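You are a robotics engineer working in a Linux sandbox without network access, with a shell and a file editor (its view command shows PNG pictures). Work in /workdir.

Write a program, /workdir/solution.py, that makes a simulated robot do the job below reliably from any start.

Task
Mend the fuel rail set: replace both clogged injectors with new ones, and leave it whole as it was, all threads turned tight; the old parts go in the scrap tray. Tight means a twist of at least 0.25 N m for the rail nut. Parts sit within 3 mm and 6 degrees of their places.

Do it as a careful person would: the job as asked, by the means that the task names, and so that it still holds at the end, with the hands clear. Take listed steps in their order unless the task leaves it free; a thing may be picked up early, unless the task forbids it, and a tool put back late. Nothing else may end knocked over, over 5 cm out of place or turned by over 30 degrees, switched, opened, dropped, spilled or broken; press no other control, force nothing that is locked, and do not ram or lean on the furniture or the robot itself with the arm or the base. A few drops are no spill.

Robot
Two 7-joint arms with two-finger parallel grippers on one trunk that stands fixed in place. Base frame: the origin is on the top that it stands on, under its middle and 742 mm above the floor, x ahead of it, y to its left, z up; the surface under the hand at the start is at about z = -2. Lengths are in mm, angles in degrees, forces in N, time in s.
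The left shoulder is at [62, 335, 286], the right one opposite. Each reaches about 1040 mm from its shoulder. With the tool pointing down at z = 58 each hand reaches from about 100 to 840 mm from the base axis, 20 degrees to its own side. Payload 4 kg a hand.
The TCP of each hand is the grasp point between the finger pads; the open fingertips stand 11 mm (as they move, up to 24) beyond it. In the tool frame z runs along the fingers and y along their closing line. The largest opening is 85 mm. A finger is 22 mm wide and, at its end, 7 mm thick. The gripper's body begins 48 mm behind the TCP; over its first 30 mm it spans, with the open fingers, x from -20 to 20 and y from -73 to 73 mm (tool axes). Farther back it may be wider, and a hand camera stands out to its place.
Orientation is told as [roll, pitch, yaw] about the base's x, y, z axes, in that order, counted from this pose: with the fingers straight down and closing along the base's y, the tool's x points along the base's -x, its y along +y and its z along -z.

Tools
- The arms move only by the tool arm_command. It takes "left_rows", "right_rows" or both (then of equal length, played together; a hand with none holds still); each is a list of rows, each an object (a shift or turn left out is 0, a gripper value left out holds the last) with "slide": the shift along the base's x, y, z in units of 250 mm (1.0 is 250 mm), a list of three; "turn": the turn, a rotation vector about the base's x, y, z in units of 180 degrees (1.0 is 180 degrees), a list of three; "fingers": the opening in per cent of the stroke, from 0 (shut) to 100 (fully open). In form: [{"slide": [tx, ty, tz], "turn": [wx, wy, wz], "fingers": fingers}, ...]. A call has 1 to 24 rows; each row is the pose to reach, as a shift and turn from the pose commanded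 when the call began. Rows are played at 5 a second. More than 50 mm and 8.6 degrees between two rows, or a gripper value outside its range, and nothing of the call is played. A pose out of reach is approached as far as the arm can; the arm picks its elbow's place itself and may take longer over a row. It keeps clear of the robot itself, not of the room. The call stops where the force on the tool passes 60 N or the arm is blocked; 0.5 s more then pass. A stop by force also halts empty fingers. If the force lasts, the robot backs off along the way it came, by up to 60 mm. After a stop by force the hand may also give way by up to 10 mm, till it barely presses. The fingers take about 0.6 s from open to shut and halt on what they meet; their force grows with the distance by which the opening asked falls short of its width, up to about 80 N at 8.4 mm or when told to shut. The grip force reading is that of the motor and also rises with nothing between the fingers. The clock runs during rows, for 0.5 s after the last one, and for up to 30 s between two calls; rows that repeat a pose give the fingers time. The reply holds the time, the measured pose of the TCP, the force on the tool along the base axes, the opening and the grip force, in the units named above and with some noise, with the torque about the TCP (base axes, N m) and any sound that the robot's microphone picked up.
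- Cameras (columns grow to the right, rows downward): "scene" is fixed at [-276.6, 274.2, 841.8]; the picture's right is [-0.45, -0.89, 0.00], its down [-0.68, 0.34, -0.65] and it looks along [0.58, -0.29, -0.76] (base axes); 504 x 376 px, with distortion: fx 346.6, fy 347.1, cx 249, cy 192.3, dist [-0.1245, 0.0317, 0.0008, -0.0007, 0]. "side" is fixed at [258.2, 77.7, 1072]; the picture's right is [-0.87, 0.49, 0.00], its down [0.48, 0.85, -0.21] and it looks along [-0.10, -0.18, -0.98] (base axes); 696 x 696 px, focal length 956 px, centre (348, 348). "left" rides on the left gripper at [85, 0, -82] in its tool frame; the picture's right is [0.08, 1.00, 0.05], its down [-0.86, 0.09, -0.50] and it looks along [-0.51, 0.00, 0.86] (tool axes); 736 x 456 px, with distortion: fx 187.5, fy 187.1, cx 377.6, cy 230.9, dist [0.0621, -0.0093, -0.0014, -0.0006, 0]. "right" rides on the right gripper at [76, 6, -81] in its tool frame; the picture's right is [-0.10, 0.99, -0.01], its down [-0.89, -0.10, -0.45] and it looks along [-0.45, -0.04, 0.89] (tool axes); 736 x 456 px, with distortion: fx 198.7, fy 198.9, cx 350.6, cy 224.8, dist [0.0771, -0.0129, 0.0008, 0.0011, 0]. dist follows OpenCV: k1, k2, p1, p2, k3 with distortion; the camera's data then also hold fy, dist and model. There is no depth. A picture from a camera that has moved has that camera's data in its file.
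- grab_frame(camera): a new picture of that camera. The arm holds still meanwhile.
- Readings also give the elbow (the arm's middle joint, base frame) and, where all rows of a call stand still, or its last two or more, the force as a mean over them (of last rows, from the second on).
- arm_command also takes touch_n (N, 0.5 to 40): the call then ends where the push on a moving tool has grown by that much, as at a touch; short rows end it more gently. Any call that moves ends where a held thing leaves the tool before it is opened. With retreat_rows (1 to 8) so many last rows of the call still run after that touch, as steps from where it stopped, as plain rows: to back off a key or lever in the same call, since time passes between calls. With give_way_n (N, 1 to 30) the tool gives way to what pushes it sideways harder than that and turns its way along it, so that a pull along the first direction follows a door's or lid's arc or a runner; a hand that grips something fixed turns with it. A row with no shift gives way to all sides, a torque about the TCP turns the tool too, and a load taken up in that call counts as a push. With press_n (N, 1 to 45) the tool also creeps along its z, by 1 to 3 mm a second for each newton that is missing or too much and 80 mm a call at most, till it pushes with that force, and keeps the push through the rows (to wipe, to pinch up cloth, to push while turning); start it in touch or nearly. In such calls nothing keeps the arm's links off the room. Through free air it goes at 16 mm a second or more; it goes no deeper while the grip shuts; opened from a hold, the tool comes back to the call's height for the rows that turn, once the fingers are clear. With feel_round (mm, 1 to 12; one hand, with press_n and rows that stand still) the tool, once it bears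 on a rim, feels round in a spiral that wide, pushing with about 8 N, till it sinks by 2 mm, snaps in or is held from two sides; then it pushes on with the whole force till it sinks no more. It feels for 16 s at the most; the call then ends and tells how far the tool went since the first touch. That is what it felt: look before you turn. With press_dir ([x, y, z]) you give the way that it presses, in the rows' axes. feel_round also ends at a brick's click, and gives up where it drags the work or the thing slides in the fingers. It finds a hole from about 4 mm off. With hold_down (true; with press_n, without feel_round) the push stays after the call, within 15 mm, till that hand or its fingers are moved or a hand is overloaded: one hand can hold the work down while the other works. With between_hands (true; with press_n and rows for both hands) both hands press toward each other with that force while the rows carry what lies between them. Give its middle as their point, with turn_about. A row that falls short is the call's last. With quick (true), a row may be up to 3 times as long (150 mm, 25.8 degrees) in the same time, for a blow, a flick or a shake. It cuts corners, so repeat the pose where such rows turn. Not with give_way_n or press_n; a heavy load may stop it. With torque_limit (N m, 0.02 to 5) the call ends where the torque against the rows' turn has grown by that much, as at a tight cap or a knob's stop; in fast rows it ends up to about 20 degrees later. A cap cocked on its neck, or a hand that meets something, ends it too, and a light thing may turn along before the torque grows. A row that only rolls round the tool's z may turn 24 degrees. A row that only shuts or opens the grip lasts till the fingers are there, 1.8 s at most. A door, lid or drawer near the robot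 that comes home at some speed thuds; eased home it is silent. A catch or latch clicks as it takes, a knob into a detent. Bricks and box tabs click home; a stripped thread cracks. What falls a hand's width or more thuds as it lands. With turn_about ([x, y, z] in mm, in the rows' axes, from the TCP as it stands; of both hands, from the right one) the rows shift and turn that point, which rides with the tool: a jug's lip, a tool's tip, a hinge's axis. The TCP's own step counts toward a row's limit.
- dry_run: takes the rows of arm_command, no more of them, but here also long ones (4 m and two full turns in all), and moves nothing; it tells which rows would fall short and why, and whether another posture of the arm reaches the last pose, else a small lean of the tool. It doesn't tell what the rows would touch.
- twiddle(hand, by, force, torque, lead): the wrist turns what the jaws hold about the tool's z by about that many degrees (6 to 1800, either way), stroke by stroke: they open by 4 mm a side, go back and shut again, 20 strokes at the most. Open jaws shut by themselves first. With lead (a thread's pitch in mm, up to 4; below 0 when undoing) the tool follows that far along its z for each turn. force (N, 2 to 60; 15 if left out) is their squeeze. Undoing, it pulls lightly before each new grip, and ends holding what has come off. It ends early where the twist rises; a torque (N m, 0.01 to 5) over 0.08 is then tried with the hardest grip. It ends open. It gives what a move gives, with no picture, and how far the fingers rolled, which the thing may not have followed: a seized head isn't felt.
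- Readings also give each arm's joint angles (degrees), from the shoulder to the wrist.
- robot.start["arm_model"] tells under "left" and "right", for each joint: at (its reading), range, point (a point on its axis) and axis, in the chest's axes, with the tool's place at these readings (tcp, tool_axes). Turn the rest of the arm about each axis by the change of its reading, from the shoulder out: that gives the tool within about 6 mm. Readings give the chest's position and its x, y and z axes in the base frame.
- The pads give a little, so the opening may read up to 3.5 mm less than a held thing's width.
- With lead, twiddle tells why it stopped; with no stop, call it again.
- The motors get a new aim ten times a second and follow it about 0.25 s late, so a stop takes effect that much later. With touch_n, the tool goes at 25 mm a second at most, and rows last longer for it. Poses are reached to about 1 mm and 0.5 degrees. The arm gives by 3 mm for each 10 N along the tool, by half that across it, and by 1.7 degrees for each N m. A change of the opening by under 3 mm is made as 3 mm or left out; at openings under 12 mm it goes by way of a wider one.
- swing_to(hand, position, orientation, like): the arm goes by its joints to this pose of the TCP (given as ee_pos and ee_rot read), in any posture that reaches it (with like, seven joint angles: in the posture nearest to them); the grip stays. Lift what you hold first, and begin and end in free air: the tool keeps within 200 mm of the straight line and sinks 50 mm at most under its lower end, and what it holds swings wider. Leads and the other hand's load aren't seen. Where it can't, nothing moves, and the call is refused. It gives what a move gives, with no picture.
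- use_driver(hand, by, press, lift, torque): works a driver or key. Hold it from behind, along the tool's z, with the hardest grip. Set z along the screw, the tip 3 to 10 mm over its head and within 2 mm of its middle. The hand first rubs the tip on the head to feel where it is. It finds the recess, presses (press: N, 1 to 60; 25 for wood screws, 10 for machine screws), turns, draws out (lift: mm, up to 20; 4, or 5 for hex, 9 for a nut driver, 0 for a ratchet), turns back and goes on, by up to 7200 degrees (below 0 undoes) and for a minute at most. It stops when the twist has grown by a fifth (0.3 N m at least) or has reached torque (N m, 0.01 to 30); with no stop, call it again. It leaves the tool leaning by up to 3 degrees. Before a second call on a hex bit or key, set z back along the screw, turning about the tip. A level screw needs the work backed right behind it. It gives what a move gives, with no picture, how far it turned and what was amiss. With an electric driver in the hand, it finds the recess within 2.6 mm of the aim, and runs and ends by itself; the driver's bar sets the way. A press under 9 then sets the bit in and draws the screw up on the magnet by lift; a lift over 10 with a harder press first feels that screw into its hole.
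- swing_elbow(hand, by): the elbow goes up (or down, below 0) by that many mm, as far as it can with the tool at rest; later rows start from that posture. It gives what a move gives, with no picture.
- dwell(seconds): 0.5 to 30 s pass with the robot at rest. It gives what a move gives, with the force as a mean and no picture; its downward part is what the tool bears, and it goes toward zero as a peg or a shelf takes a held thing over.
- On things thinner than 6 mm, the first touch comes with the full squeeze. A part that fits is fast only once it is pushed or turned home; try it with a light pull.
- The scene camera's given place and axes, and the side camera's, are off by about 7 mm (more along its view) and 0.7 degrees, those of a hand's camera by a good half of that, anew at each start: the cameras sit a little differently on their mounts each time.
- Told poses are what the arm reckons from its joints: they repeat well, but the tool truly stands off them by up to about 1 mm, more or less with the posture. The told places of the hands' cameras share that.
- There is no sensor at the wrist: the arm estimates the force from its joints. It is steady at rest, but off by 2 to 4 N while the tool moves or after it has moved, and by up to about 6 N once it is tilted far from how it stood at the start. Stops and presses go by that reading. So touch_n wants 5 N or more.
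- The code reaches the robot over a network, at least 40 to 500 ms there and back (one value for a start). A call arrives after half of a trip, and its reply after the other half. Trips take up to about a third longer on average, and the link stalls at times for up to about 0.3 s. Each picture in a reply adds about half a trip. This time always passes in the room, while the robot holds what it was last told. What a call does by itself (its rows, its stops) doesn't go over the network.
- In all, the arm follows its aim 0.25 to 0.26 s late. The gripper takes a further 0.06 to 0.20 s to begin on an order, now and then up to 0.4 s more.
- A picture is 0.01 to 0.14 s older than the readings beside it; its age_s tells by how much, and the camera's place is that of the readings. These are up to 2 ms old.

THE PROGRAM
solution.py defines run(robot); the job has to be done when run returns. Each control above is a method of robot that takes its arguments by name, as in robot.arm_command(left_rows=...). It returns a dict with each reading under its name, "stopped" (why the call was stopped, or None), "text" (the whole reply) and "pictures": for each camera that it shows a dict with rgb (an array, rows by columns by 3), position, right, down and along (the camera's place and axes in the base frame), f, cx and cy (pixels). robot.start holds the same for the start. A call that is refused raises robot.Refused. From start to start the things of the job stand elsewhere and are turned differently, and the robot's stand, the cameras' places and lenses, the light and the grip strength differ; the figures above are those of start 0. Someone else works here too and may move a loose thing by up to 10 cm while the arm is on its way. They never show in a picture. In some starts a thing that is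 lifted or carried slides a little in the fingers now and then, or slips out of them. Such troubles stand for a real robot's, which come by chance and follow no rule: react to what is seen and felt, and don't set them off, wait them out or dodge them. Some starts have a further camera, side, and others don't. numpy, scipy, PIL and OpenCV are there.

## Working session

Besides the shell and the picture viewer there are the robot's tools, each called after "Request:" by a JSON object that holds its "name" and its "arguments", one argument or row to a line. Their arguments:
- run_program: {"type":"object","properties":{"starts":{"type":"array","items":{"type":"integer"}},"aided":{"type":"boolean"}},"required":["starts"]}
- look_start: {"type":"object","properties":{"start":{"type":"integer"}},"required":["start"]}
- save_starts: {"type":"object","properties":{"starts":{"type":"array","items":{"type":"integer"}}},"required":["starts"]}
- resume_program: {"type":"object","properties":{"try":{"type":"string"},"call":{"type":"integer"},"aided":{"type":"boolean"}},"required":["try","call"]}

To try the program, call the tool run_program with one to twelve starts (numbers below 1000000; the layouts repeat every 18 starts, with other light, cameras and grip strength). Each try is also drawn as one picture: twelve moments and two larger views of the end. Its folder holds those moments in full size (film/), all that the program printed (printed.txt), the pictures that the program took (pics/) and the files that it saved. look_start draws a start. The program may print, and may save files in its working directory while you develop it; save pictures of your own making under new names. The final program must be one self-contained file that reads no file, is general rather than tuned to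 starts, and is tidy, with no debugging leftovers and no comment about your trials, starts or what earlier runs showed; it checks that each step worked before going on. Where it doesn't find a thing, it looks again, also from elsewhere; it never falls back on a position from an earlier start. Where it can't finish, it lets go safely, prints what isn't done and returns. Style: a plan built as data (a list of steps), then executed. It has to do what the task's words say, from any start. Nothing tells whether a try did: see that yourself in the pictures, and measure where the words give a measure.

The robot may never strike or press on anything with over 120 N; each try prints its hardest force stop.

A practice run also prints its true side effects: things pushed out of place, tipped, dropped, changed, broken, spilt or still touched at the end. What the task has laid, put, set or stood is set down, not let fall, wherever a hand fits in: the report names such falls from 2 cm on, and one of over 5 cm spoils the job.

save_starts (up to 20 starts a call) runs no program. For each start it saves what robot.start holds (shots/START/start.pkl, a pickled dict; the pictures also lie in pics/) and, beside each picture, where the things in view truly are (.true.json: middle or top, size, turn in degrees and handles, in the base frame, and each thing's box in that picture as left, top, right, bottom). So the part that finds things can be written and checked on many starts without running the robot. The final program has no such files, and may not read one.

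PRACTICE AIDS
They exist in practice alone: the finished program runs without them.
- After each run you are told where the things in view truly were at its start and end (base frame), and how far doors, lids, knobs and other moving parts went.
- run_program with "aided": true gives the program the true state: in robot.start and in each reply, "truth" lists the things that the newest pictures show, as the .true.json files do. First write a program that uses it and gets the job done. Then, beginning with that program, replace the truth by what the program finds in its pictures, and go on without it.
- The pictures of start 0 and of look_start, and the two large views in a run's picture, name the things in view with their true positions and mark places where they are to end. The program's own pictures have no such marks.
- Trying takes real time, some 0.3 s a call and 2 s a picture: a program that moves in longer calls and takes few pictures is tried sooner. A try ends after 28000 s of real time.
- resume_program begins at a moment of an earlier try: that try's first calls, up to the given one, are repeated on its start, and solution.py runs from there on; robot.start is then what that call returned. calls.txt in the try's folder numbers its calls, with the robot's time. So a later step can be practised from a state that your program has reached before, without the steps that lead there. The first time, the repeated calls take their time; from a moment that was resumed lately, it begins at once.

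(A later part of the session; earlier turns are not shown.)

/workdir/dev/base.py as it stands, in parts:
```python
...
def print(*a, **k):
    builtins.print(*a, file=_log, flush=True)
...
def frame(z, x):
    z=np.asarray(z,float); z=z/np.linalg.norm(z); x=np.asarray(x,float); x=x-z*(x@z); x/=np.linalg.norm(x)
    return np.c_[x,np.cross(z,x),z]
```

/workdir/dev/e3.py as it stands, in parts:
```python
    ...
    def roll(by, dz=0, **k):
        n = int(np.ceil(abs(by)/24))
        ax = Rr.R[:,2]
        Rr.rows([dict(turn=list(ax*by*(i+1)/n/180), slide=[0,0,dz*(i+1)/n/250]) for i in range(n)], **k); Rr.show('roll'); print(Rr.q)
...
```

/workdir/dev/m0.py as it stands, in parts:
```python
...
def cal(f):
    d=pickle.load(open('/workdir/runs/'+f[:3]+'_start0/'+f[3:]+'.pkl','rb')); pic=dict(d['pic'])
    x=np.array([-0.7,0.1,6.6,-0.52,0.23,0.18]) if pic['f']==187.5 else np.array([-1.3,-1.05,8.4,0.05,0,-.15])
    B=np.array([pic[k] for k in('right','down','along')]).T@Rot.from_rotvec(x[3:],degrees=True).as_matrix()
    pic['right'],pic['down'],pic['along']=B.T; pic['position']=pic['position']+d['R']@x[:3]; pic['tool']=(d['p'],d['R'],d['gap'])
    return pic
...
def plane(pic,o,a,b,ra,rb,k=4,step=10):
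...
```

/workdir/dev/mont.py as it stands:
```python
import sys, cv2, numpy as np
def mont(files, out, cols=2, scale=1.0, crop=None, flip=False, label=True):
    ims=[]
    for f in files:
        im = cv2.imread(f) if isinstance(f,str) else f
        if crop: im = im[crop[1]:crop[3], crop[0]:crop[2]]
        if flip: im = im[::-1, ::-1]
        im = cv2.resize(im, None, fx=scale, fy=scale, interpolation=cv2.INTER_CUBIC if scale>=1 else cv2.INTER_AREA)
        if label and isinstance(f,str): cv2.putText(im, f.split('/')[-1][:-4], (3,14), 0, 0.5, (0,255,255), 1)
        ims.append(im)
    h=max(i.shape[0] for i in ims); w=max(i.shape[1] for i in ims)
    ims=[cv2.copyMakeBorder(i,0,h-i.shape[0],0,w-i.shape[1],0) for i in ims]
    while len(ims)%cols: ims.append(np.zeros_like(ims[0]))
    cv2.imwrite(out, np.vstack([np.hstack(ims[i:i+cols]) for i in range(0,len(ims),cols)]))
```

View /workdir/v/a.jpg

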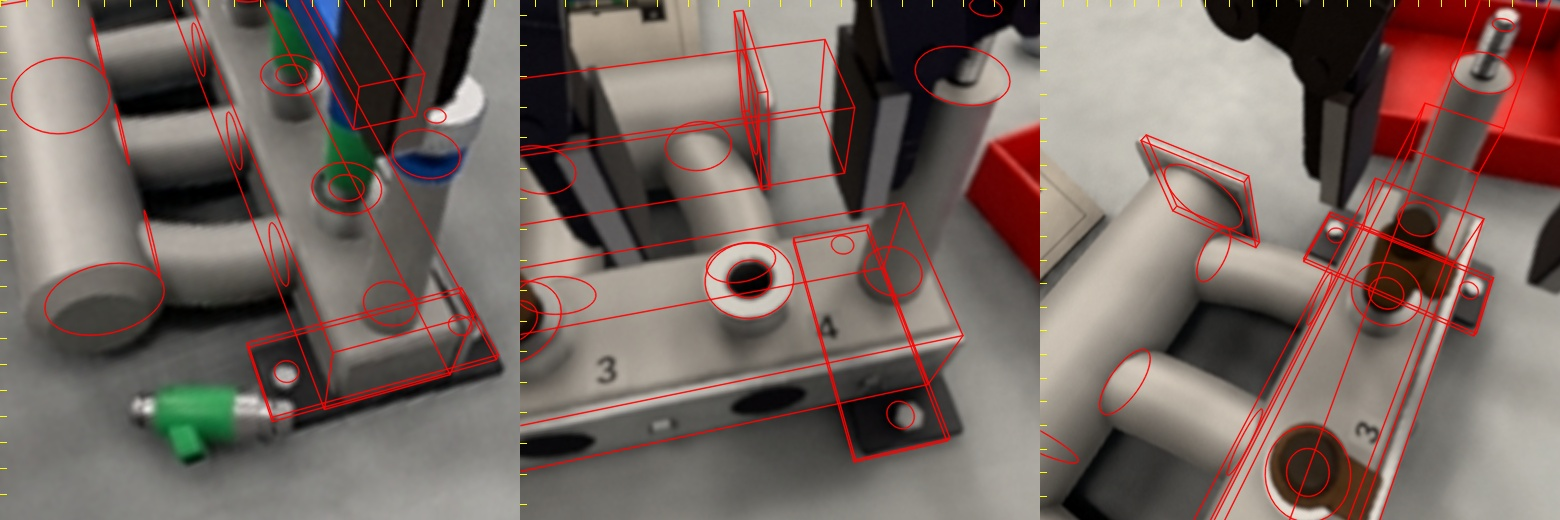

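```bash
cd /workdir/dev; mkdir -p src; cat > src/a_geometry.py <<'EOF'
"""Mends the fuel rail set: nuts and rail off, clogged injectors out, new ones in, rail and nuts back on.

Lengths are in mm and angles in degrees. Part sizes are nominal; the set's own scale is measured.
"""
import itertools
from dataclasses import dataclass

import cv2
import numpy as np
from scipy.ndimage import map_coordinates
from scipy.spatial.transform import Rotation

# ---------------------------------------------------------------- geometry

X, Y, Z = np.eye(3)
ORIGIN = np.zeros(3)
DOWN = np.diag([-1.0, 1.0, -1.0])


class Trouble(Exception):
    """A step has not worked."""


def norm(v):
    return np.linalg.norm(v, axis=-1)


def unit(v):
    return np.asarray(v, float) / np.maximum(norm(v), 1e-12)[..., None]


def turn(vector):
    """The rotation by a rotation vector in degrees."""
    return cv2.Rodrigues(np.radians(np.asarray(vector, float)))[0]


def turn_vector(axes):
    return Rotation.from_matrix(axes).as_rotvec(degrees=True)


def heading(v):
    return np.degrees(np.arctan2(v[1], v[0]))


def angle_between(a, b):
    return np.degrees(np.arccos(np.clip(unit(a) @ unit(b), -1, 1)))


def wrap(angle):
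    return (angle + 180) % 360 - 180


def axes_from(z, x):
    """Axes with this z, and with x as near to the given one as can be."""
    z = unit(z)
    x = unit(x - z * (x @ z))
    return np.column_stack([x, np.cross(z, x), z])


@dataclass(frozen=True, eq=False)
class Pose:
    """A place and three axes (columns). Calling it maps points out of its frame."""
    at: np.ndarray
    axes: np.ndarray

    def __call__(self, points):
        return np.asarray(points, float) @ self.axes.T + self.at

    def __matmul__(self, other):
        return Pose(self(other.at), self.axes @ other.axes)

    def local(self, points):
        return (np.asarray(points, float) - self.at) @ self.axes

    def inverse(self):
        return Pose(self.local(ORIGIN), self.axes.T)

    def moved(self, shift):
        return Pose(self.at + shift, self.axes)

    def nudged(self, change):
        """Shifted by change[:3] and turned by change[3:6], both in its own axes."""
        return Pose(self(change[:3]), self.axes @ turn(change[3:6]))


def upright(at, yaw=0.0):
    return Pose(np.asarray(at, float), turn(Z * yaw))


def box(xs, ys, zs):
    return np.array(list(itertools.product(xs, ys, zs)), float)


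def lathe(*rings, sides=24):
    """The vertices of rings (z, radius) round the z axis."""
    a = np.arange(sides) * 2 * np.pi / sides
    return np.vstack([np.column_stack([r * np.cos(a), r * np.sin(a), np.full(sides, z)]) for z, r in rings])
EOF
cat > src/b_robot_model.py <<'EOF'
# ---------------------------------------------------------------- the robot's shape

OPEN = 85.3
SHOULDER = np.array([60.0, 330.0, 285.6])
UPPER_ARM, FOREARM, HAND_LENGTH = 420.8, 314.4, 309.5


def fingertip(gap):
    """How far the fingertips stand beyond the TCP at this opening."""
    return np.sqrt(57.15 ** 2 - (gap / 2 - 5.4) ** 2) - 32.3


def gripper_parts(gap):
    """The gripper as convex parts in the tool frame."""
    h, t = gap / 2, fingertip(gap)
    knuckle = box((-13.5, 13.5), (h + 21, h + 31), (t - 55, t - 46))
    hinge = box((-19.5, 19.5), (h + 1, h + 13), (t - 50, t - 39))
    finger = [box((-11, 11), (h, h + 7), (t - 38, t)),
              box((-7.5, 7.5), (h + 6, h + 14), (t - 42, t - 5)),
              np.vstack([knuckle, hinge * (0.7, 1, 1)]),
              np.vstack([knuckle, box((-13.5, 13.5), (50, 63 + h / 8), (-68 - h / 2, -60 - h / 2))]),
              np.vstack([hinge, box((-19.5, 19.5), (7, 19), (-83, -72))])]
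    return finger + [part * (1, -1, 1) for part in finger] + [lathe((-60, 30), (-75, 40), sides=12)]
EOF
cat > src/c_views.py <<'EOF'
# ---------------------------------------------------------------- pictures

# A tint is a linear mix of r, g and b; a pixel has it where the mix passes a share of its brightness.
TINTS = {"green": ((-0.75, 1, -0.25), 0.33), "blue": ((-0.7, -0.3, 1), 0.33), "red": ((1, -0.8, -0.2), 0.8),
         "brown": ((1, -0.3, -0.7), 0.4), "dark": ((-1 / 3, -1 / 3, -1 / 3), 0.0), "light": ((1 / 3, 1 / 3, 1 / 3), 0.0)}


def sample(image, pixels):
    """The image's values at these pixels, zero outside it."""
    return map_coordinates(image, [pixels[..., 1], pixels[..., 0]], order=1, output=np.float32)


def paint(canvas, pixels, value=1):
    """Fills the convex hull of the pixels."""
    pixels = pixels[np.isfinite(pixels[:, 0])]
    if len(pixels) > 2:
        cv2.fillConvexPoly(canvas, cv2.convexHull(np.round(pixels * 8).astype(np.int32)), value, shift=3)
    return canvas


class View:
    """A white-balanced picture with its camera. `clear` is 1 where no gripper is in the way."""

    def __init__(self, picture, shift=ORIGIN):
        self.camera = Pose(np.array(picture["position"]) + shift,
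                           np.column_stack([picture[k] for k in ("right", "down", "along")]))
        self.focal = np.array([picture["f"], picture.get("fy", picture["f"])])
        self.centre = np.array([picture["cx"], picture["cy"]])
        self.dist = np.array(picture.get("dist", np.zeros(5)), float)
        rgb = np.asarray(picture["rgb"], np.float32)
        some = rgb[::4, ::4].reshape(-1, 3) + 1
        some = some[some.mean(1) > np.percentile(some.mean(1), 30)]
        some = some / some.mean(1, keepdims=True)
        greyish = some[np.ptp(some, axis=1) <= np.percentile(np.ptp(some, axis=1), 60)]
        self.rgb = rgb / np.median(greyish, axis=0)
        self.clear = np.ones(rgb.shape[:2], np.uint8)
        self.tints = {}

    def project(self, points):
        """The pixels of points; those far outside the lens's field are put well outside the picture."""
        c = self.camera.local(points)
        depth = np.maximum(c[..., 2], np.hypot(c[..., 0], c[..., 1]) / 12 + 1e-9)
        x, y = c[..., 0] / depth, c[..., 1] / depth
        k1, k2, p1, p2, k3 = self.dist
        r = x * x + y * y
        s = np.minimum(r, 5.0)
        gain = 1 + s * (k1 + s * (k2 + s * k3))
        bent = [x * gain + 2 * p1 * x * y + p2 * (r + 2 * x * x), y * gain + p1 * (r + 2 * y * y) + 2 * p2 * x * y]
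        return np.stack(bent, -1) * self.focal + self.centre

    def rays(self, pixels):
        flat = ((np.asarray(pixels, float) - self.centre) / self.focal).reshape(-1, 1, 2)
        flat = cv2.undistortPoints(flat, np.eye(3), self.dist)[:, 0]
        rays = unit(np.column_stack([flat, np.ones(len(flat))])) @ self.camera.axes.T
        return rays.reshape(np.shape(pixels)[:-1] + (3,))

    def hit(self, pixels, height):
        """Where the pixels' rays meet a level plane."""
        rays = self.rays(pixels)
        return self.camera.at + rays * ((height - self.camera.at[2]) / np.minimum(rays[..., 2:], -1e-3))

    def pixel_size(self, point):
        """About how many mm a pixel spans at this point."""
        return max(self.camera.local(point)[2], 1.0) / self.focal[0]

    def shows(self, points):
        return sample(self.clear, self.project(np.atleast_2d(points))) > 0.99

    def hide(self, parts):
        covered = np.zeros_like(self.clear)
        for part in parts:
            paint(covered, self.project(part))
        self.clear[cv2.dilate(covered, np.ones((3, 3), np.uint8)) > 0] = 0

    def tint(self, name):
        if name not in self.tints:
            self.tints[name] = cv2.GaussianBlur(self.rgb @ np.float32(TINTS[name][0]), (0, 0), 0.6)
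        return self.tints[name]

    def mask(self, name):
        return (self.tint(name) > 6 + TINTS[name][1] * self.tint("light")).astype(np.uint8) & self.clear

    def blobs(self, name, least=12):
        """The pixels of each patch of a tint."""
        count, labels, stats, _ = cv2.connectedComponentsWithStats(self.mask(name))
        return [np.argwhere(labels == i)[:, ::-1].astype(float)
                for i in range(1, count) if stats[i, cv2.CC_STAT_AREA] >= least]


def outline(view, parts, covers=()):
    """Points along the outline of convex parts: weights over their vertices, and outward normals.

    Stretches within another part, or behind one of the covers, are left out.
    """
    def polygon(vertices):
        pixels = view.project(vertices)
        order = cv2.convexHull(pixels.astype(np.float32), returnPoints=False)[:, 0]
        sides = pixels[np.roll(order, -1)] - pixels[order]
        normals = unit(sides[:, ::-1] * (1, -1))
        return order, norm(sides), normals, (normals * pixels[order]).sum(1)

    vertices = np.vstack(parts)
    polygons = [polygon(part) for part in parts]
    weights, normals, owners, first = [], [], [], 0
    for k, (order, lengths, outward, _) in enumerate(polygons):
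        ends = np.cumsum(lengths)
        along = np.linspace(0, ends[-1], int(np.clip(ends[-1] / 1.5, 16, 240)), endpoint=False) + 1e-6
        side = np.minimum(np.searchsorted(ends, along), len(order) - 1)
        rest = (ends[side] - along) / np.maximum(lengths[side], 1e-9)
        weight = np.zeros((len(along), len(vertices)))
        weight[np.arange(len(along)), first + order[side]] = rest
        weight[np.arange(len(along)), first + np.roll(order, -1)[side]] += 1 - rest
        weights.append(weight)
        normals.append(outward[side])
        owners.append(np.full(len(along), k))
        first += len(parts[k])
    weights, normals, owners = np.vstack(weights), np.vstack(normals), np.concatenate(owners)
    points = weights @ vertices
    pixels = view.project(points)
    keep = (sample(view.clear, pixels + normals) > 0.99) & (sample(view.clear, pixels - normals) > 0.99)
    for k, (_, _, outward, offsets) in enumerate(polygons):
        keep &= (owners == k) | (((pixels + normals) @ outward.T - offsets).max(1) > 0.7)
    for cover in covers:
        _, _, outward, offsets = polygon(cover)
        behind = norm(points - view.camera.at) > norm(cover.mean(0) - view.camera.at)
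        keep &= ~behind | ((pixels @ outward.T - offsets).max(1) > 1.0)
    return weights[keep], normals[keep]


def find_edges(image, pixels, normals, reach):
    """Where the image falls most steeply along each normal, within reach pixels, and by how much."""
    steps = np.arange(-reach, reach + 0.01, 0.25)
    line = pixels[:, None] + normals[:, None] * steps[:, None]
    fall = sample(image, line - 0.8 * normals[:, None]) - sample(image, line + 0.8 * normals[:, None])
    peak = (fall * (1 - 0.3 * (steps / reach) ** 2)).argmax(1)
    strength = fall[np.arange(len(peak)), peak]
    weight = np.clip(fall - 0.6 * strength[:, None], 1e-9, None) * (abs(steps - steps[peak][:, None]) < 1.6)
    return pixels + normals * ((weight * steps).sum(1) / weight.sum(1))[:, None], strength


def align(views, tint, shape, spreads, reaches=(6, 4, 3, 2.5, 2.5), start=None):
    """Fits a shape's outline to the edges of a tint.

    shape(x) gives (parts, covers); each x is expected within its spread of zero.
    Returns x and the share of the outline that then lies on an edge.
    """
    spreads = np.array(spreads, float)
    x = np.zeros(len(spreads)) if start is None else np.array(start, float)
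    share = 0.0
    for reach in reaches:
        parts, covers = shape(x)
        versions = np.array([np.vstack(parts)] + [np.vstack(shape(x + step)[0]) for step in np.diag(spreads * 1e-3)])
        slopes, misses, strengths = [], [], []
        for view in views:
            weights, normals = outline(view, parts, covers)
            if len(weights) < 6:
                continue
            pixels = view.project(weights @ versions)
            edges, strength = find_edges(view.tint(tint), pixels[0], normals, reach)
            slopes.append(((pixels[1:] - pixels[0]) * normals).sum(2).T * 1e3)
            misses.append(((edges - pixels[0]) * normals).sum(1))
            strengths.append(np.clip(strength / max(np.percentile(strength, 60), 8.0), 0, 1))
        if not slopes:
            return x, 0.0
        slopes, misses, strengths = np.vstack(slopes), np.concatenate(misses), np.concatenate(strengths)
        change = np.zeros(len(x))
        for slack in np.geomspace(reach / 2, reach / 6, 5):
            weighted = slopes.T * strengths ** 2 / (1 + ((misses - slopes @ change) / slack) ** 2)
            change = np.linalg.solve(weighted @ slopes + np.eye(len(x)), weighted @ misses - x / spreads)
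        x = x + change * spreads
        share = np.mean((abs(misses - slopes @ change) < 1.0) & (strengths > 0.25))
    return x, share
EOF
cat > lib.py <<'EOF'
import glob as _g
for _f in sorted(_g.glob('/workdir/dev/src/[a-y]*.py')): exec(compile(open(_f).read(),_f,'exec'))
np.set_printoptions(precision=2,suppress=True,linewidth=200)
from mont import mont
def vzoom(view, at, size=80, px=400, up=(0,0,1), parts=(), covers=(), hulls=(), pts=(), gain=1.0, img=None):
    at=np.asarray(at,float); eye=view.camera.at; v=at-eye; D=norm(v); v=v/D
    r=unit(np.cross(v,up)); d=np.cross(v,r); g=(np.arange(px)-px/2+.5)/px*size
    uv=view.project(at+g[None,:,None]*r+g[:,None,None]*d).astype(np.float32)
    src=np.clip(view.rgb[...,::-1]*gain,0,255).astype(np.uint8) if img is None else img
    im=cv2.remap(src,uv[...,0],uv[...,1],cv2.INTER_CUBIC)
    def pp(P):
        c=(np.asarray(P,float)-eye)@np.array([r,d,v]).T; return c[:,:2]/np.maximum(c[:,2:],1)*D/size*px+px/2-.5
    if len(parts):
        w,n=outline(view,parts,covers)
        for p in pp(w@np.vstack(parts)): cv2.circle(im,tuple((p*16).astype(int)),12,(0,0,255),-1,cv2.LINE_AA,4)
    for h in hulls: cv2.polylines(im,[cv2.convexHull((pp(h)*16).astype(np.int32))],True,(0,255,255),1,cv2.LINE_AA,4)
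    if len(pts):
        for p in pp(pts): cv2.circle(im,tuple((p*16).astype(int)),24,(255,0,255),-1,cv2.LINE_AA,4)
    return im
EOF
cat > m1.py <<'EOF'
from lib import *
import m0
def V(f):
    pic=m0.cal(f); v=View(pic); p,R,g=pic['tool']; v.tool=Pose(p,R); v.gap=g; v.hide([v.tool(x) for x in gripper_parts(g)]); return v
s=.9535
def inj(d):
    # origin: nozzle tip; connector toward -y
    body=lathe((24+d[0],9.3+d[1]),(50+d[2],10+d[3]),(54+d[4],8.5+d[5]))
    con=Pose(np.array([0,0,50+d[6]]),turn(X*(25+d[7])))(box((-6-d[8],6+d[8]),(-20-d[9],-6),(-5-d[10],5+d[10])))
    return [body,con],[lathe((0,5),(2,6.5),(14,6.5)),lathe((14,8.5),(24,8.5)),lathe((54,6.5),(61,6.5),(64,4))]
if __name__=='__main__':
    G1=[V(f) for f in ('002f','002g')]; G2=[V(f) for f in ('008a','008b','008c')]; G3=[V(f) for f in ('007h','007j','007q','007o','008b','007i','008a','008f')]
    n=turn(Z*172)@turn(Y*-4)@X; P0=Pose(np.array([278.3,143.3,8])+30.5*n, axes_from(-n, np.cross(-(Y+.2*Z),-n)))
    FX=upright([235.5,-24.4,-2],-80.2); S=[FX@upright(np.array([x,0,45.4])*s) for x in (-108,-36)]
    ims=[]
    for G,P in ((G1,P0),(G2,P0),(G1+G2,P0),(G3,S[1])):
        def shape(x):
            Q=P.nudged(x[:6]); a,b=inj(x[6:]); return [Q(p*s) for p in a],[Q(p*s) for p in b]
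        sp=[3,3,3,5,5,15] if P is P0 else [1,1,.3,.5,.5,.5]
        x,q=align(G,'green',shape,sp+[1,1,2,1,1,1,2,8,1,1,1],(6,4,4,3,3,3,2.5,2.5,2.5,2.5)); print(x,q)
        if G is not G1 and G is not G2: ims+=[vzoom(v,P((0,0,32)),75,320,parts=shape(x)[0],covers=shape(x)[1],hulls=shape(x)[1]) for v in G if v.shows(P((0,0,32)))[0]][:5]
    mont(ims,'../v/a.jpg',5)
EOF
time python3 m1.py
```

```text
[ 0.07 -0.23 -1.87 -1.01  1.28 10.73 -0.    0.16 -0.1  -0.21  0.12 -0.25 -1.17  3.66 -0.31 -0.02 -0.4 ] 0.9883720930232558
[-0.01 -1.9  -4.   -2.46 -1.53 -7.2  -0.16  0.33  0.48  0.08 -0.18  0.04 -0.85  2.61 -0.75  0.13 -1.25] 0.956989247311828
[ 0.39 -2.01 -2.45 -1.99  1.8   6.37 -0.36  0.28  0.04 -0.23  0.37 -0.16 -1.12 -1.25 -1.63  0.2  -1.59] 0.9285714285714286
[-0.66  0.96 -0.27 -0.31 -0.28  0.05 -1.13  1.21 -0.64 -0.09 -0.43 -0.75 -4.42  0.48  0.33 -0.8  -0.65] 0.6203554119547657
real	0m0.826s
user	0m0.900s
sys	0m0.123s
```

View /workdir/v/a.jpg

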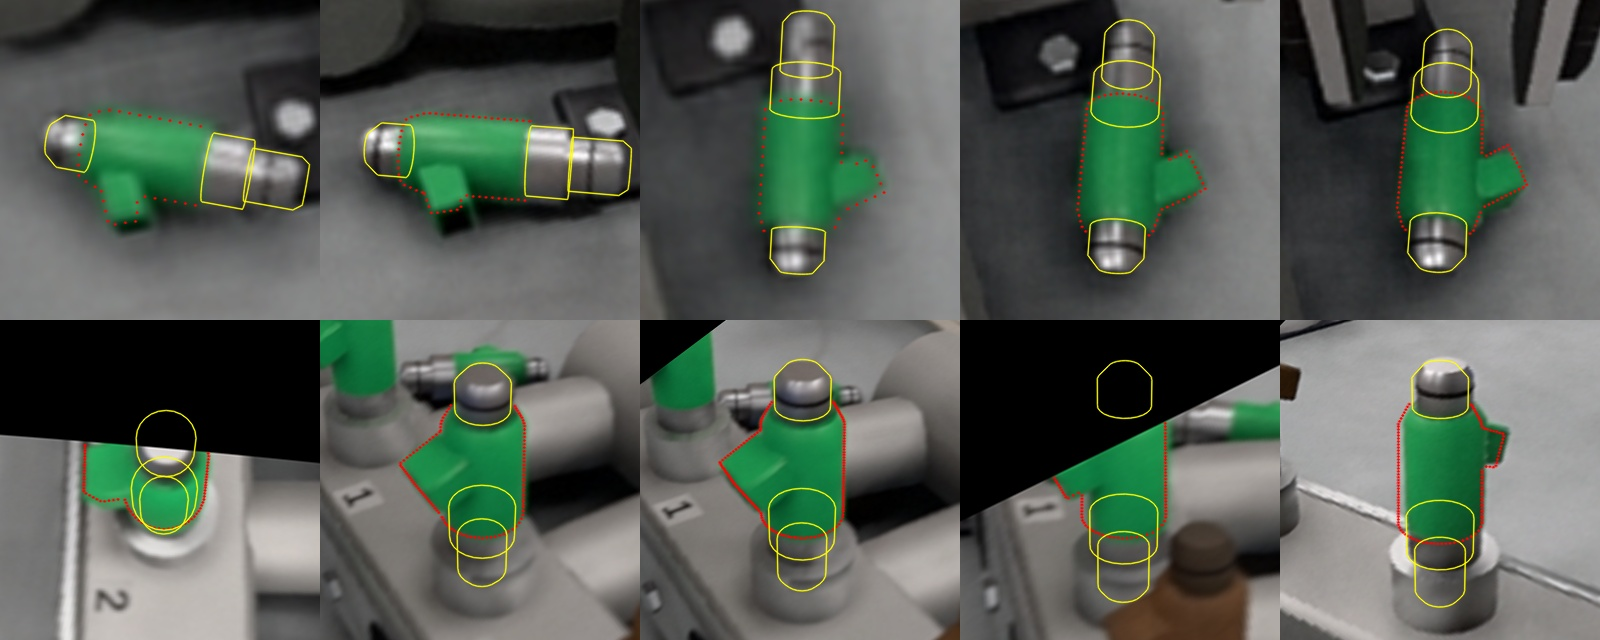

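```bash
cd /workdir; ls; ls dev src runs; cat src/a_geometry.py src/b_robot_model.py
```

```text
dev
pics
runs
shots
solution.py
start0
v
dev:
ba.py
base.py
cal0.py
e1.py
e2.py
e3.py
e4.py
e5.py
e6.py
e7.py
kin0.py
lib.py
m0.py
m1.py
mont.py
src
truth.py
view.py

runs:
002_start0
003_start0
004_start0
006_start0
007_start0
008_start0
009_start0
cat: src/a_geometry.py: No such file or directory
cat: src/b_robot_model.py: No such file or directory
```

```bash
cd /workdir; cat src/c_views.py; cat dev/lib.py dev/truth.py dev/mont.py
```

```text
import glob as _g
for _f in sorted(_g.glob('/workdir/dev/src/[a-y]*.py')): exec(compile(open(_f).read(),_f,'exec'))
np.set_printoptions(precision=2,suppress=True,linewidth=200)
from mont import mont
def vzoom(view, at, size=80, px=400, up=(0,0,1), parts=(), covers=(), hulls=(), pts=(), gain=1.0, img=None):
    at=np.asarray(at,float); eye=view.camera.at; v=at-eye; D=norm(v); v=v/D
    r=unit(np.cross(v,up)); d=np.cross(v,r); g=(np.arange(px)-px/2+.5)/px*size
    uv=view.project(at+g[None,:,None]*r+g[:,None,None]*d).astype(np.float32)
    src=np.clip(view.rgb[...,::-1]*gain,0,255).astype(np.uint8) if img is None else img
    im=cv2.remap(src,uv[...,0],uv[...,1],cv2.INTER_CUBIC)
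    def pp(P):
        c=(np.asarray(P,float)-eye)@np.array([r,d,v]).T; return c[:,:2]/np.maximum(c[:,2:],1)*D/size*px+px/2-.5
    if len(parts):
        w,n=outline(view,parts,covers)
        for p in pp(w@np.vstack(parts)): cv2.circle(im,tuple((p*16).astype(int)),12,(0,0,255),-1,cv2.LINE_AA,4)
    for h in hulls: cv2.polylines(im,[cv2.convexHull((pp(h)*16).astype(np.int32))],True,(0,255,255),1,cv2.LINE_AA,4)
    if len(pts):
        for p in pp(pts): cv2.circle(im,tuple((p*16).astype(int)),24,(255,0,255),-1,cv2.LINE_AA,4)
    return im
import json,pickle,glob
def truth(i):
    seen={}
    for f in glob.glob(f'/workdir/shots/{i}/pics/*.true.json'):
        for t in json.load(open(f))['things']:
            seen[(t['name'],tuple(t.get('centre',t.get('top'))))]=t
    return [seen[k] for k in sorted(seen)]
def start(i): return pickle.load(open(f'/workdir/shots/{i}/start.pkl','rb'))
import sys, cv2, numpy as np
def mont(files, out, cols=2, scale=1.0, crop=None, flip=False, label=True):
    ims=[]
    for f in files:
        im = cv2.imread(f) if isinstance(f,str) else f
        if crop: im = im[crop[1]:crop[3], crop[0]:crop[2]]
        if flip: im = im[::-1, ::-1]
        im = cv2.resize(im, None, fx=scale, fy=scale, interpolation=cv2.INTER_CUBIC if scale>=1 else cv2.INTER_AREA)
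        if label and isinstance(f,str): cv2.putText(im, f.split('/')[-1][:-4], (3,14), 0, 0.5, (0,255,255), 1)
        ims.append(im)
    h=max(i.shape[0] for i in ims); w=max(i.shape[1] for i in ims)
    ims=[cv2.copyMakeBorder(i,0,h-i.shape[0],0,w-i.shape[1],0) for i in ims]
    while len(ims)%cols: ims.append(np.zeros_like(ims[0]))
    cv2.imwrite(out, np.vstack([np.hstack(ims[i:i+cols]) for i in range(0,len(ims),cols)]))cat: src/c_views.py: No such file or directory
```

```bash
cd /workdir; cat dev/base.py; cat dev/cal0.py; cat dev/view.py
```

```text
import numpy as np, cv2, time, pickle
from scipy.spatial.transform import Rotation as Rot
np.set_printoptions(precision=2, suppress=True, linewidth=200)
DOWN = np.diag([-1.0, 1.0, -1.0])
def rot(axis, deg):
    a = np.asarray(axis, float)
    return Rot.from_rotvec(a / np.linalg.norm(a) * np.radians(deg)).as_matrix()
def rz(d): return rot([0,0,1], d)
def ry(d): return rot([0,1,0], d)
def rx(d): return rot([1,0,0], d)
class Arm:
    def __init__(s, robot, name):
        s.robot, s.name = robot, name
        s.take(robot.start)
    def take(s, r):
        n = s.name
        s.r = r
        s.p = np.array(r[n+'_ee_pos']); s.R = Rot.from_euler('xyz', r[n+'_ee_rot'], degrees=True).as_matrix() @ DOWN
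        s.gap = r[n+'_finger_gap']; s.f = np.array(r[n+'_contact_force']); s.q = np.array(r[n+'_joint angles'])
        s.tq = np.array(r[n+'_wrist_torque'])
        return r
    def show(s, tag=''):
        r = s.r; n = s.name
        extra = [l for l in r['text'].split('\n') if not l.startswith(('left_','right_','chest','t:'))]
        print(tag, 't', r['t'], s.p, r[n+'_ee_rot'], 'gap', s.gap, 'gf', r[n+'_grip_force'], 'F', s.f, 'T', s.tq, r['stopped'], extra)
    def rows(s, rows, **k):
        return s.take(s.robot.arm_command(**{s.name+'_rows': rows}, **k))
    def move(s, p=None, R=None, gap=None, step=45, astep=8, hold=0, **k):
        p = s.p if p is None else np.asarray(p, float); R = s.R if R is None else R
        while True:
            d = p - s.p; w = Rot.from_matrix(R @ s.R.T).as_rotvec(degrees=True)
            n = max(1, int(np.ceil(max(np.linalg.norm(d)/step, np.linalg.norm(w)/astep))))
            m = min(n, 24 - hold)
            rows = [dict(slide=list(d*(i+1)/n/250), turn=list(w*(i+1)/n/180)) for i in range(m)]
            if m == n: rows += [dict(rows[-1]) for _ in range(hold)]
            if gap is not None: rows[0]['fingers'] = gap/85*100
            r = s.rows(rows, **k)
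            if m == n or r['stopped']: return r
    def grip(s, gap):
        return s.rows([dict(fingers=gap/85*100)])
    def swing(s, p, R, like=None):
        e = Rot.from_matrix(R @ DOWN.T).as_euler('xyz', degrees=True)
        k = {} if like is None else dict(like=list(map(float, like)))
        return s.take(s.robot.swing_to(hand=s.name, position=list(map(float,p)), orientation=list(map(float,e)), **k))
    def look(s, tag=None):
        r = s.robot.grab_frame(camera=s.name)
        pic = r['pictures'][s.name]
        if tag:
            pickle.dump(dict(pic=pic, p=s.p, R=s.R, gap=s.gap, truth=r.get('truth')), open(f'{tag}.pkl','wb'))
        return r
def things(r, name):
    return [t for t in r['truth'] if t['name'] == name]
import builtins
_log = open('log.txt','w')
def print(*a, **k):
    builtins.print(*a, file=_log, flush=True)
def tr(r, name):
    return [(t['centre'], t['yaw'], t['tilt']) for t in r['truth'] if name in t['name']]
def ik(name, p, R, branch=1):
    s = 1 if name=='left' else -1
    W = np.asarray(p,float) - 309.5*R[:,2] - [60, 330*s, 285.6]
    az = np.degrees(np.arctan2(W[1],W[0])); d = np.linalg.norm(W); a,b = 420.8,314.4
    q4 = np.arccos(np.clip((d*d-a*a-b*b)/(2*a*b),-1,1))
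    q2 = np.arctan2(np.hypot(W[0],W[1]),W[2]) - np.arctan2(b*np.sin(q4), a+b*np.cos(q4))
    M = (rz(az)@ry(np.degrees(q2+q4))).T @ R @ rz(180)
    q6 = branch*np.arccos(M[2,2]); q5 = np.arctan2(branch*M[1,2], branch*M[0,2]); q7 = np.arctan2(branch*M[2,1], -branch*M[2,0])
    return np.r_[-s*az, np.degrees([q2,0,q4,s*q5,q6,s*q7])]
def frame(z, x):
    z=np.asarray(z,float); z=z/np.linalg.norm(z); x=np.asarray(x,float); x=x-z*(x@z); x/=np.linalg.norm(x)
    return np.c_[x,np.cross(z,x),z]
from view import *
from scipy.optimize import least_squares
from scipy.ndimage import map_coordinates, gaussian_filter
np.set_printoptions(precision=2,suppress=True,linewidth=200)
def sample(im,uv): return map_coordinates(im,[uv[...,1],uv[...,0]],order=1,mode='nearest')
def edges(h=42.65,t=11):
    P=[];Q=[]
    for s in (-1,1):
        for a,b,n in (((-11,h,t-30),(-11,h,t-4),10),((-6.5,h,t),(7.5,h,t),10)):
            a=np.array(a)*[1,s,1]; b=np.array(b)*[1,s,1]
            P.append(np.linspace(a,b,n)); Q.append(np.tile((b-a)/np.linalg.norm(b-a)*s,(n,1)))
    return np.vstack(P),np.vstack(Q)
def fit(pic,h=42.65,t=11):
    g=gaussian_filter(pic['rgb'].astype(float).mean(2),0.6)
    P,Q=edges(h,t)
    uv=proj(pic,P); tn=proj(pic,P+Q)-uv; tn/=np.linalg.norm(tn,axis=1)[:,None]; nr=np.c_[tn[:,1],-tn[:,0]]
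    lg=np.log(g+20)
    v=-pic['position']/np.linalg.norm(pic['position']); a=np.cross(v,[0,1,0]); a/=np.linalg.norm(a); b=np.cross(v,a)
    D=np.array([i*a+j*b+k*v for i in np.arange(-12,12.1,.7) for j in np.arange(-12,12.1,.7) for k in np.arange(-12,12.1,2)])
    U=proj(pic,P[None]-D[:,None]); sc=np.clip(sample(lg,U+nr)-sample(lg,U-nr),-.6,.6).mean(1)
    d=D[sc.argmax()]
    for it in range(3):
        uv=proj(pic,P-d); o=np.arange(-2,2.01,.1)
        pr=sample(g,uv[:,None]+nr[:,None]*(o[:,None]+.7))-sample(g,uv[:,None]+nr[:,None]*(o[:,None]-.7))
        w=np.clip(pr-0.6*pr.max(1)[:,None],1e-9,None); tg=uv+nr*((w*o).sum(1)/w.sum(1))[:,None]
        r=least_squares(lambda d:((proj(pic,P-d)-tg)*nr).sum(1),d,loss='soft_l1',f_scale=.3); d=r.x
    return d,sc.max(),r.fun
if __name__=='__main__':
    A=[];F=[]
    for i in list(range(19))+[31,1010,500005]:
        for n in ('left','right'):
            d,sc,f=fit(startpic(i,n)); A.append(np.r_[d,sc,f.std()]); F.append(f)
    A=np.array(A); print(A.reshape(-1,10)); print(A.mean(0),A.std(0)); print(np.median(F,0))
import pickle, numpy as np, cv2, json
from mont import mont
def load(f):
    if f.endswith('.pkl'): return pickle.load(open(f,'rb'))['pic']
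    d = {k:(np.array(v) if isinstance(v,list) else v) for k,v in json.load(open(f[:-4]+'.json')).items()}
    d['rgb'] = cv2.imread(f)[...,::-1]
    return d
def proj(pic, X):
    X = np.asarray(X,float)
    c = (X - pic['position']) @ np.array([pic['right'],pic['down'],pic['along']]).T
    x = c[...,0]/c[...,2]; y = c[...,1]/c[...,2]
    k1,k2,p1,p2,k3 = pic.get('dist',np.zeros(5))
    r = x*x+y*y; g = 1+k1*r+k2*r*r
    return np.stack([pic['cx']+pic['f']*(x*g+2*p1*x*y+p2*(r+2*x*x)), pic['cy']+pic.get('fy',pic['f'])*(y*g+p1*(r+2*y*y)+2*p2*x*y)],-1)
def zoom(pic, at, size=80, px=480, up=(0,0,1), lines=(), ticks=True):
    "virtual view centred on the point at; size mm across; lines: lists of 3d points"
    if isinstance(pic,str): pic = load(pic)
    at = np.asarray(at,float); v = at-pic['position']; D=np.linalg.norm(v); v/=D
    r = np.cross(v,up); r/=np.linalg.norm(r); d = np.cross(v,r)
    g = (np.arange(px)-px/2+.5)/px*size
    X = at+g[None,:,None]*r+g[:,None,None]*d
    uv = proj(pic,X).astype(np.float32)
    im = cv2.remap(np.ascontiguousarray(pic['rgb'][...,::-1]), uv[...,0], uv[...,1], cv2.INTER_CUBIC)
    for l in lines:
        c = (np.asarray(l,float)-pic['position'])@np.array([r,d,v]).T
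        p = (c[:,:2]/c[:,2:]*D/size*px+px/2-.5)
        cv2.polylines(im,[(p*16).astype(np.int32)],False,(0,0,255),1,cv2.LINE_AA,4)
    if ticks:
        for t in np.arange(-100,101,10):
            k=int(px/2+t/size*px); cv2.line(im,(k,0),(k,6),(0,255,255),1); cv2.line(im,(0,k),(6,k),(0,255,255),1)
    return im
def ring(c, r, axis=(0,0,1), n=40):
    a=np.asarray(axis,float); a/=np.linalg.norm(a); u=np.cross(a,[0.3,0.5,0.81]); u/=np.linalg.norm(u); v=np.cross(a,u)
    t=np.linspace(0,2*np.pi,n)[:,None]; return np.asarray(c)+r*(np.cos(t)*u+np.sin(t)*v)
def ortho(pic, c, z, size=100, px=400):
    if isinstance(pic,str): pic = load(pic)
    g = (np.arange(px)-px/2+.5)/px*size
    X = np.stack(np.broadcast_arrays(c[0]-g[:,None], c[1]-g[None,:], z),-1)
    uv = proj(pic,X).astype(np.float32)
    uv[((X-pic['position'])@pic['along'])/np.linalg.norm(X-pic['position'],axis=-1)<0.42]=-1
    im = cv2.remap(np.ascontiguousarray(pic['rgb'][...,::-1]), uv[...,0], uv[...,1], cv2.INTER_CUBIC)
    return im
from scipy.spatial.transform import Rotation as Rot
DOWN=np.diag([-1.,1,-1])
def totool(pic,p,R):
    q=dict(pic); q['position']=(pic['position']-np.asarray(p))@R
    for k in ('right','down','along'): q[k]=pic[k]@R
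    return q
def startpic(i,n):
    s=pickle.load(open(f'/workdir/shots/{i}/start.pkl','rb'))
    return totool(s['pictures'][n], s[n+'_ee_pos'], Rot.from_euler('xyz',s[n+'_ee_rot'],degrees=True).as_matrix()@DOWN)
```

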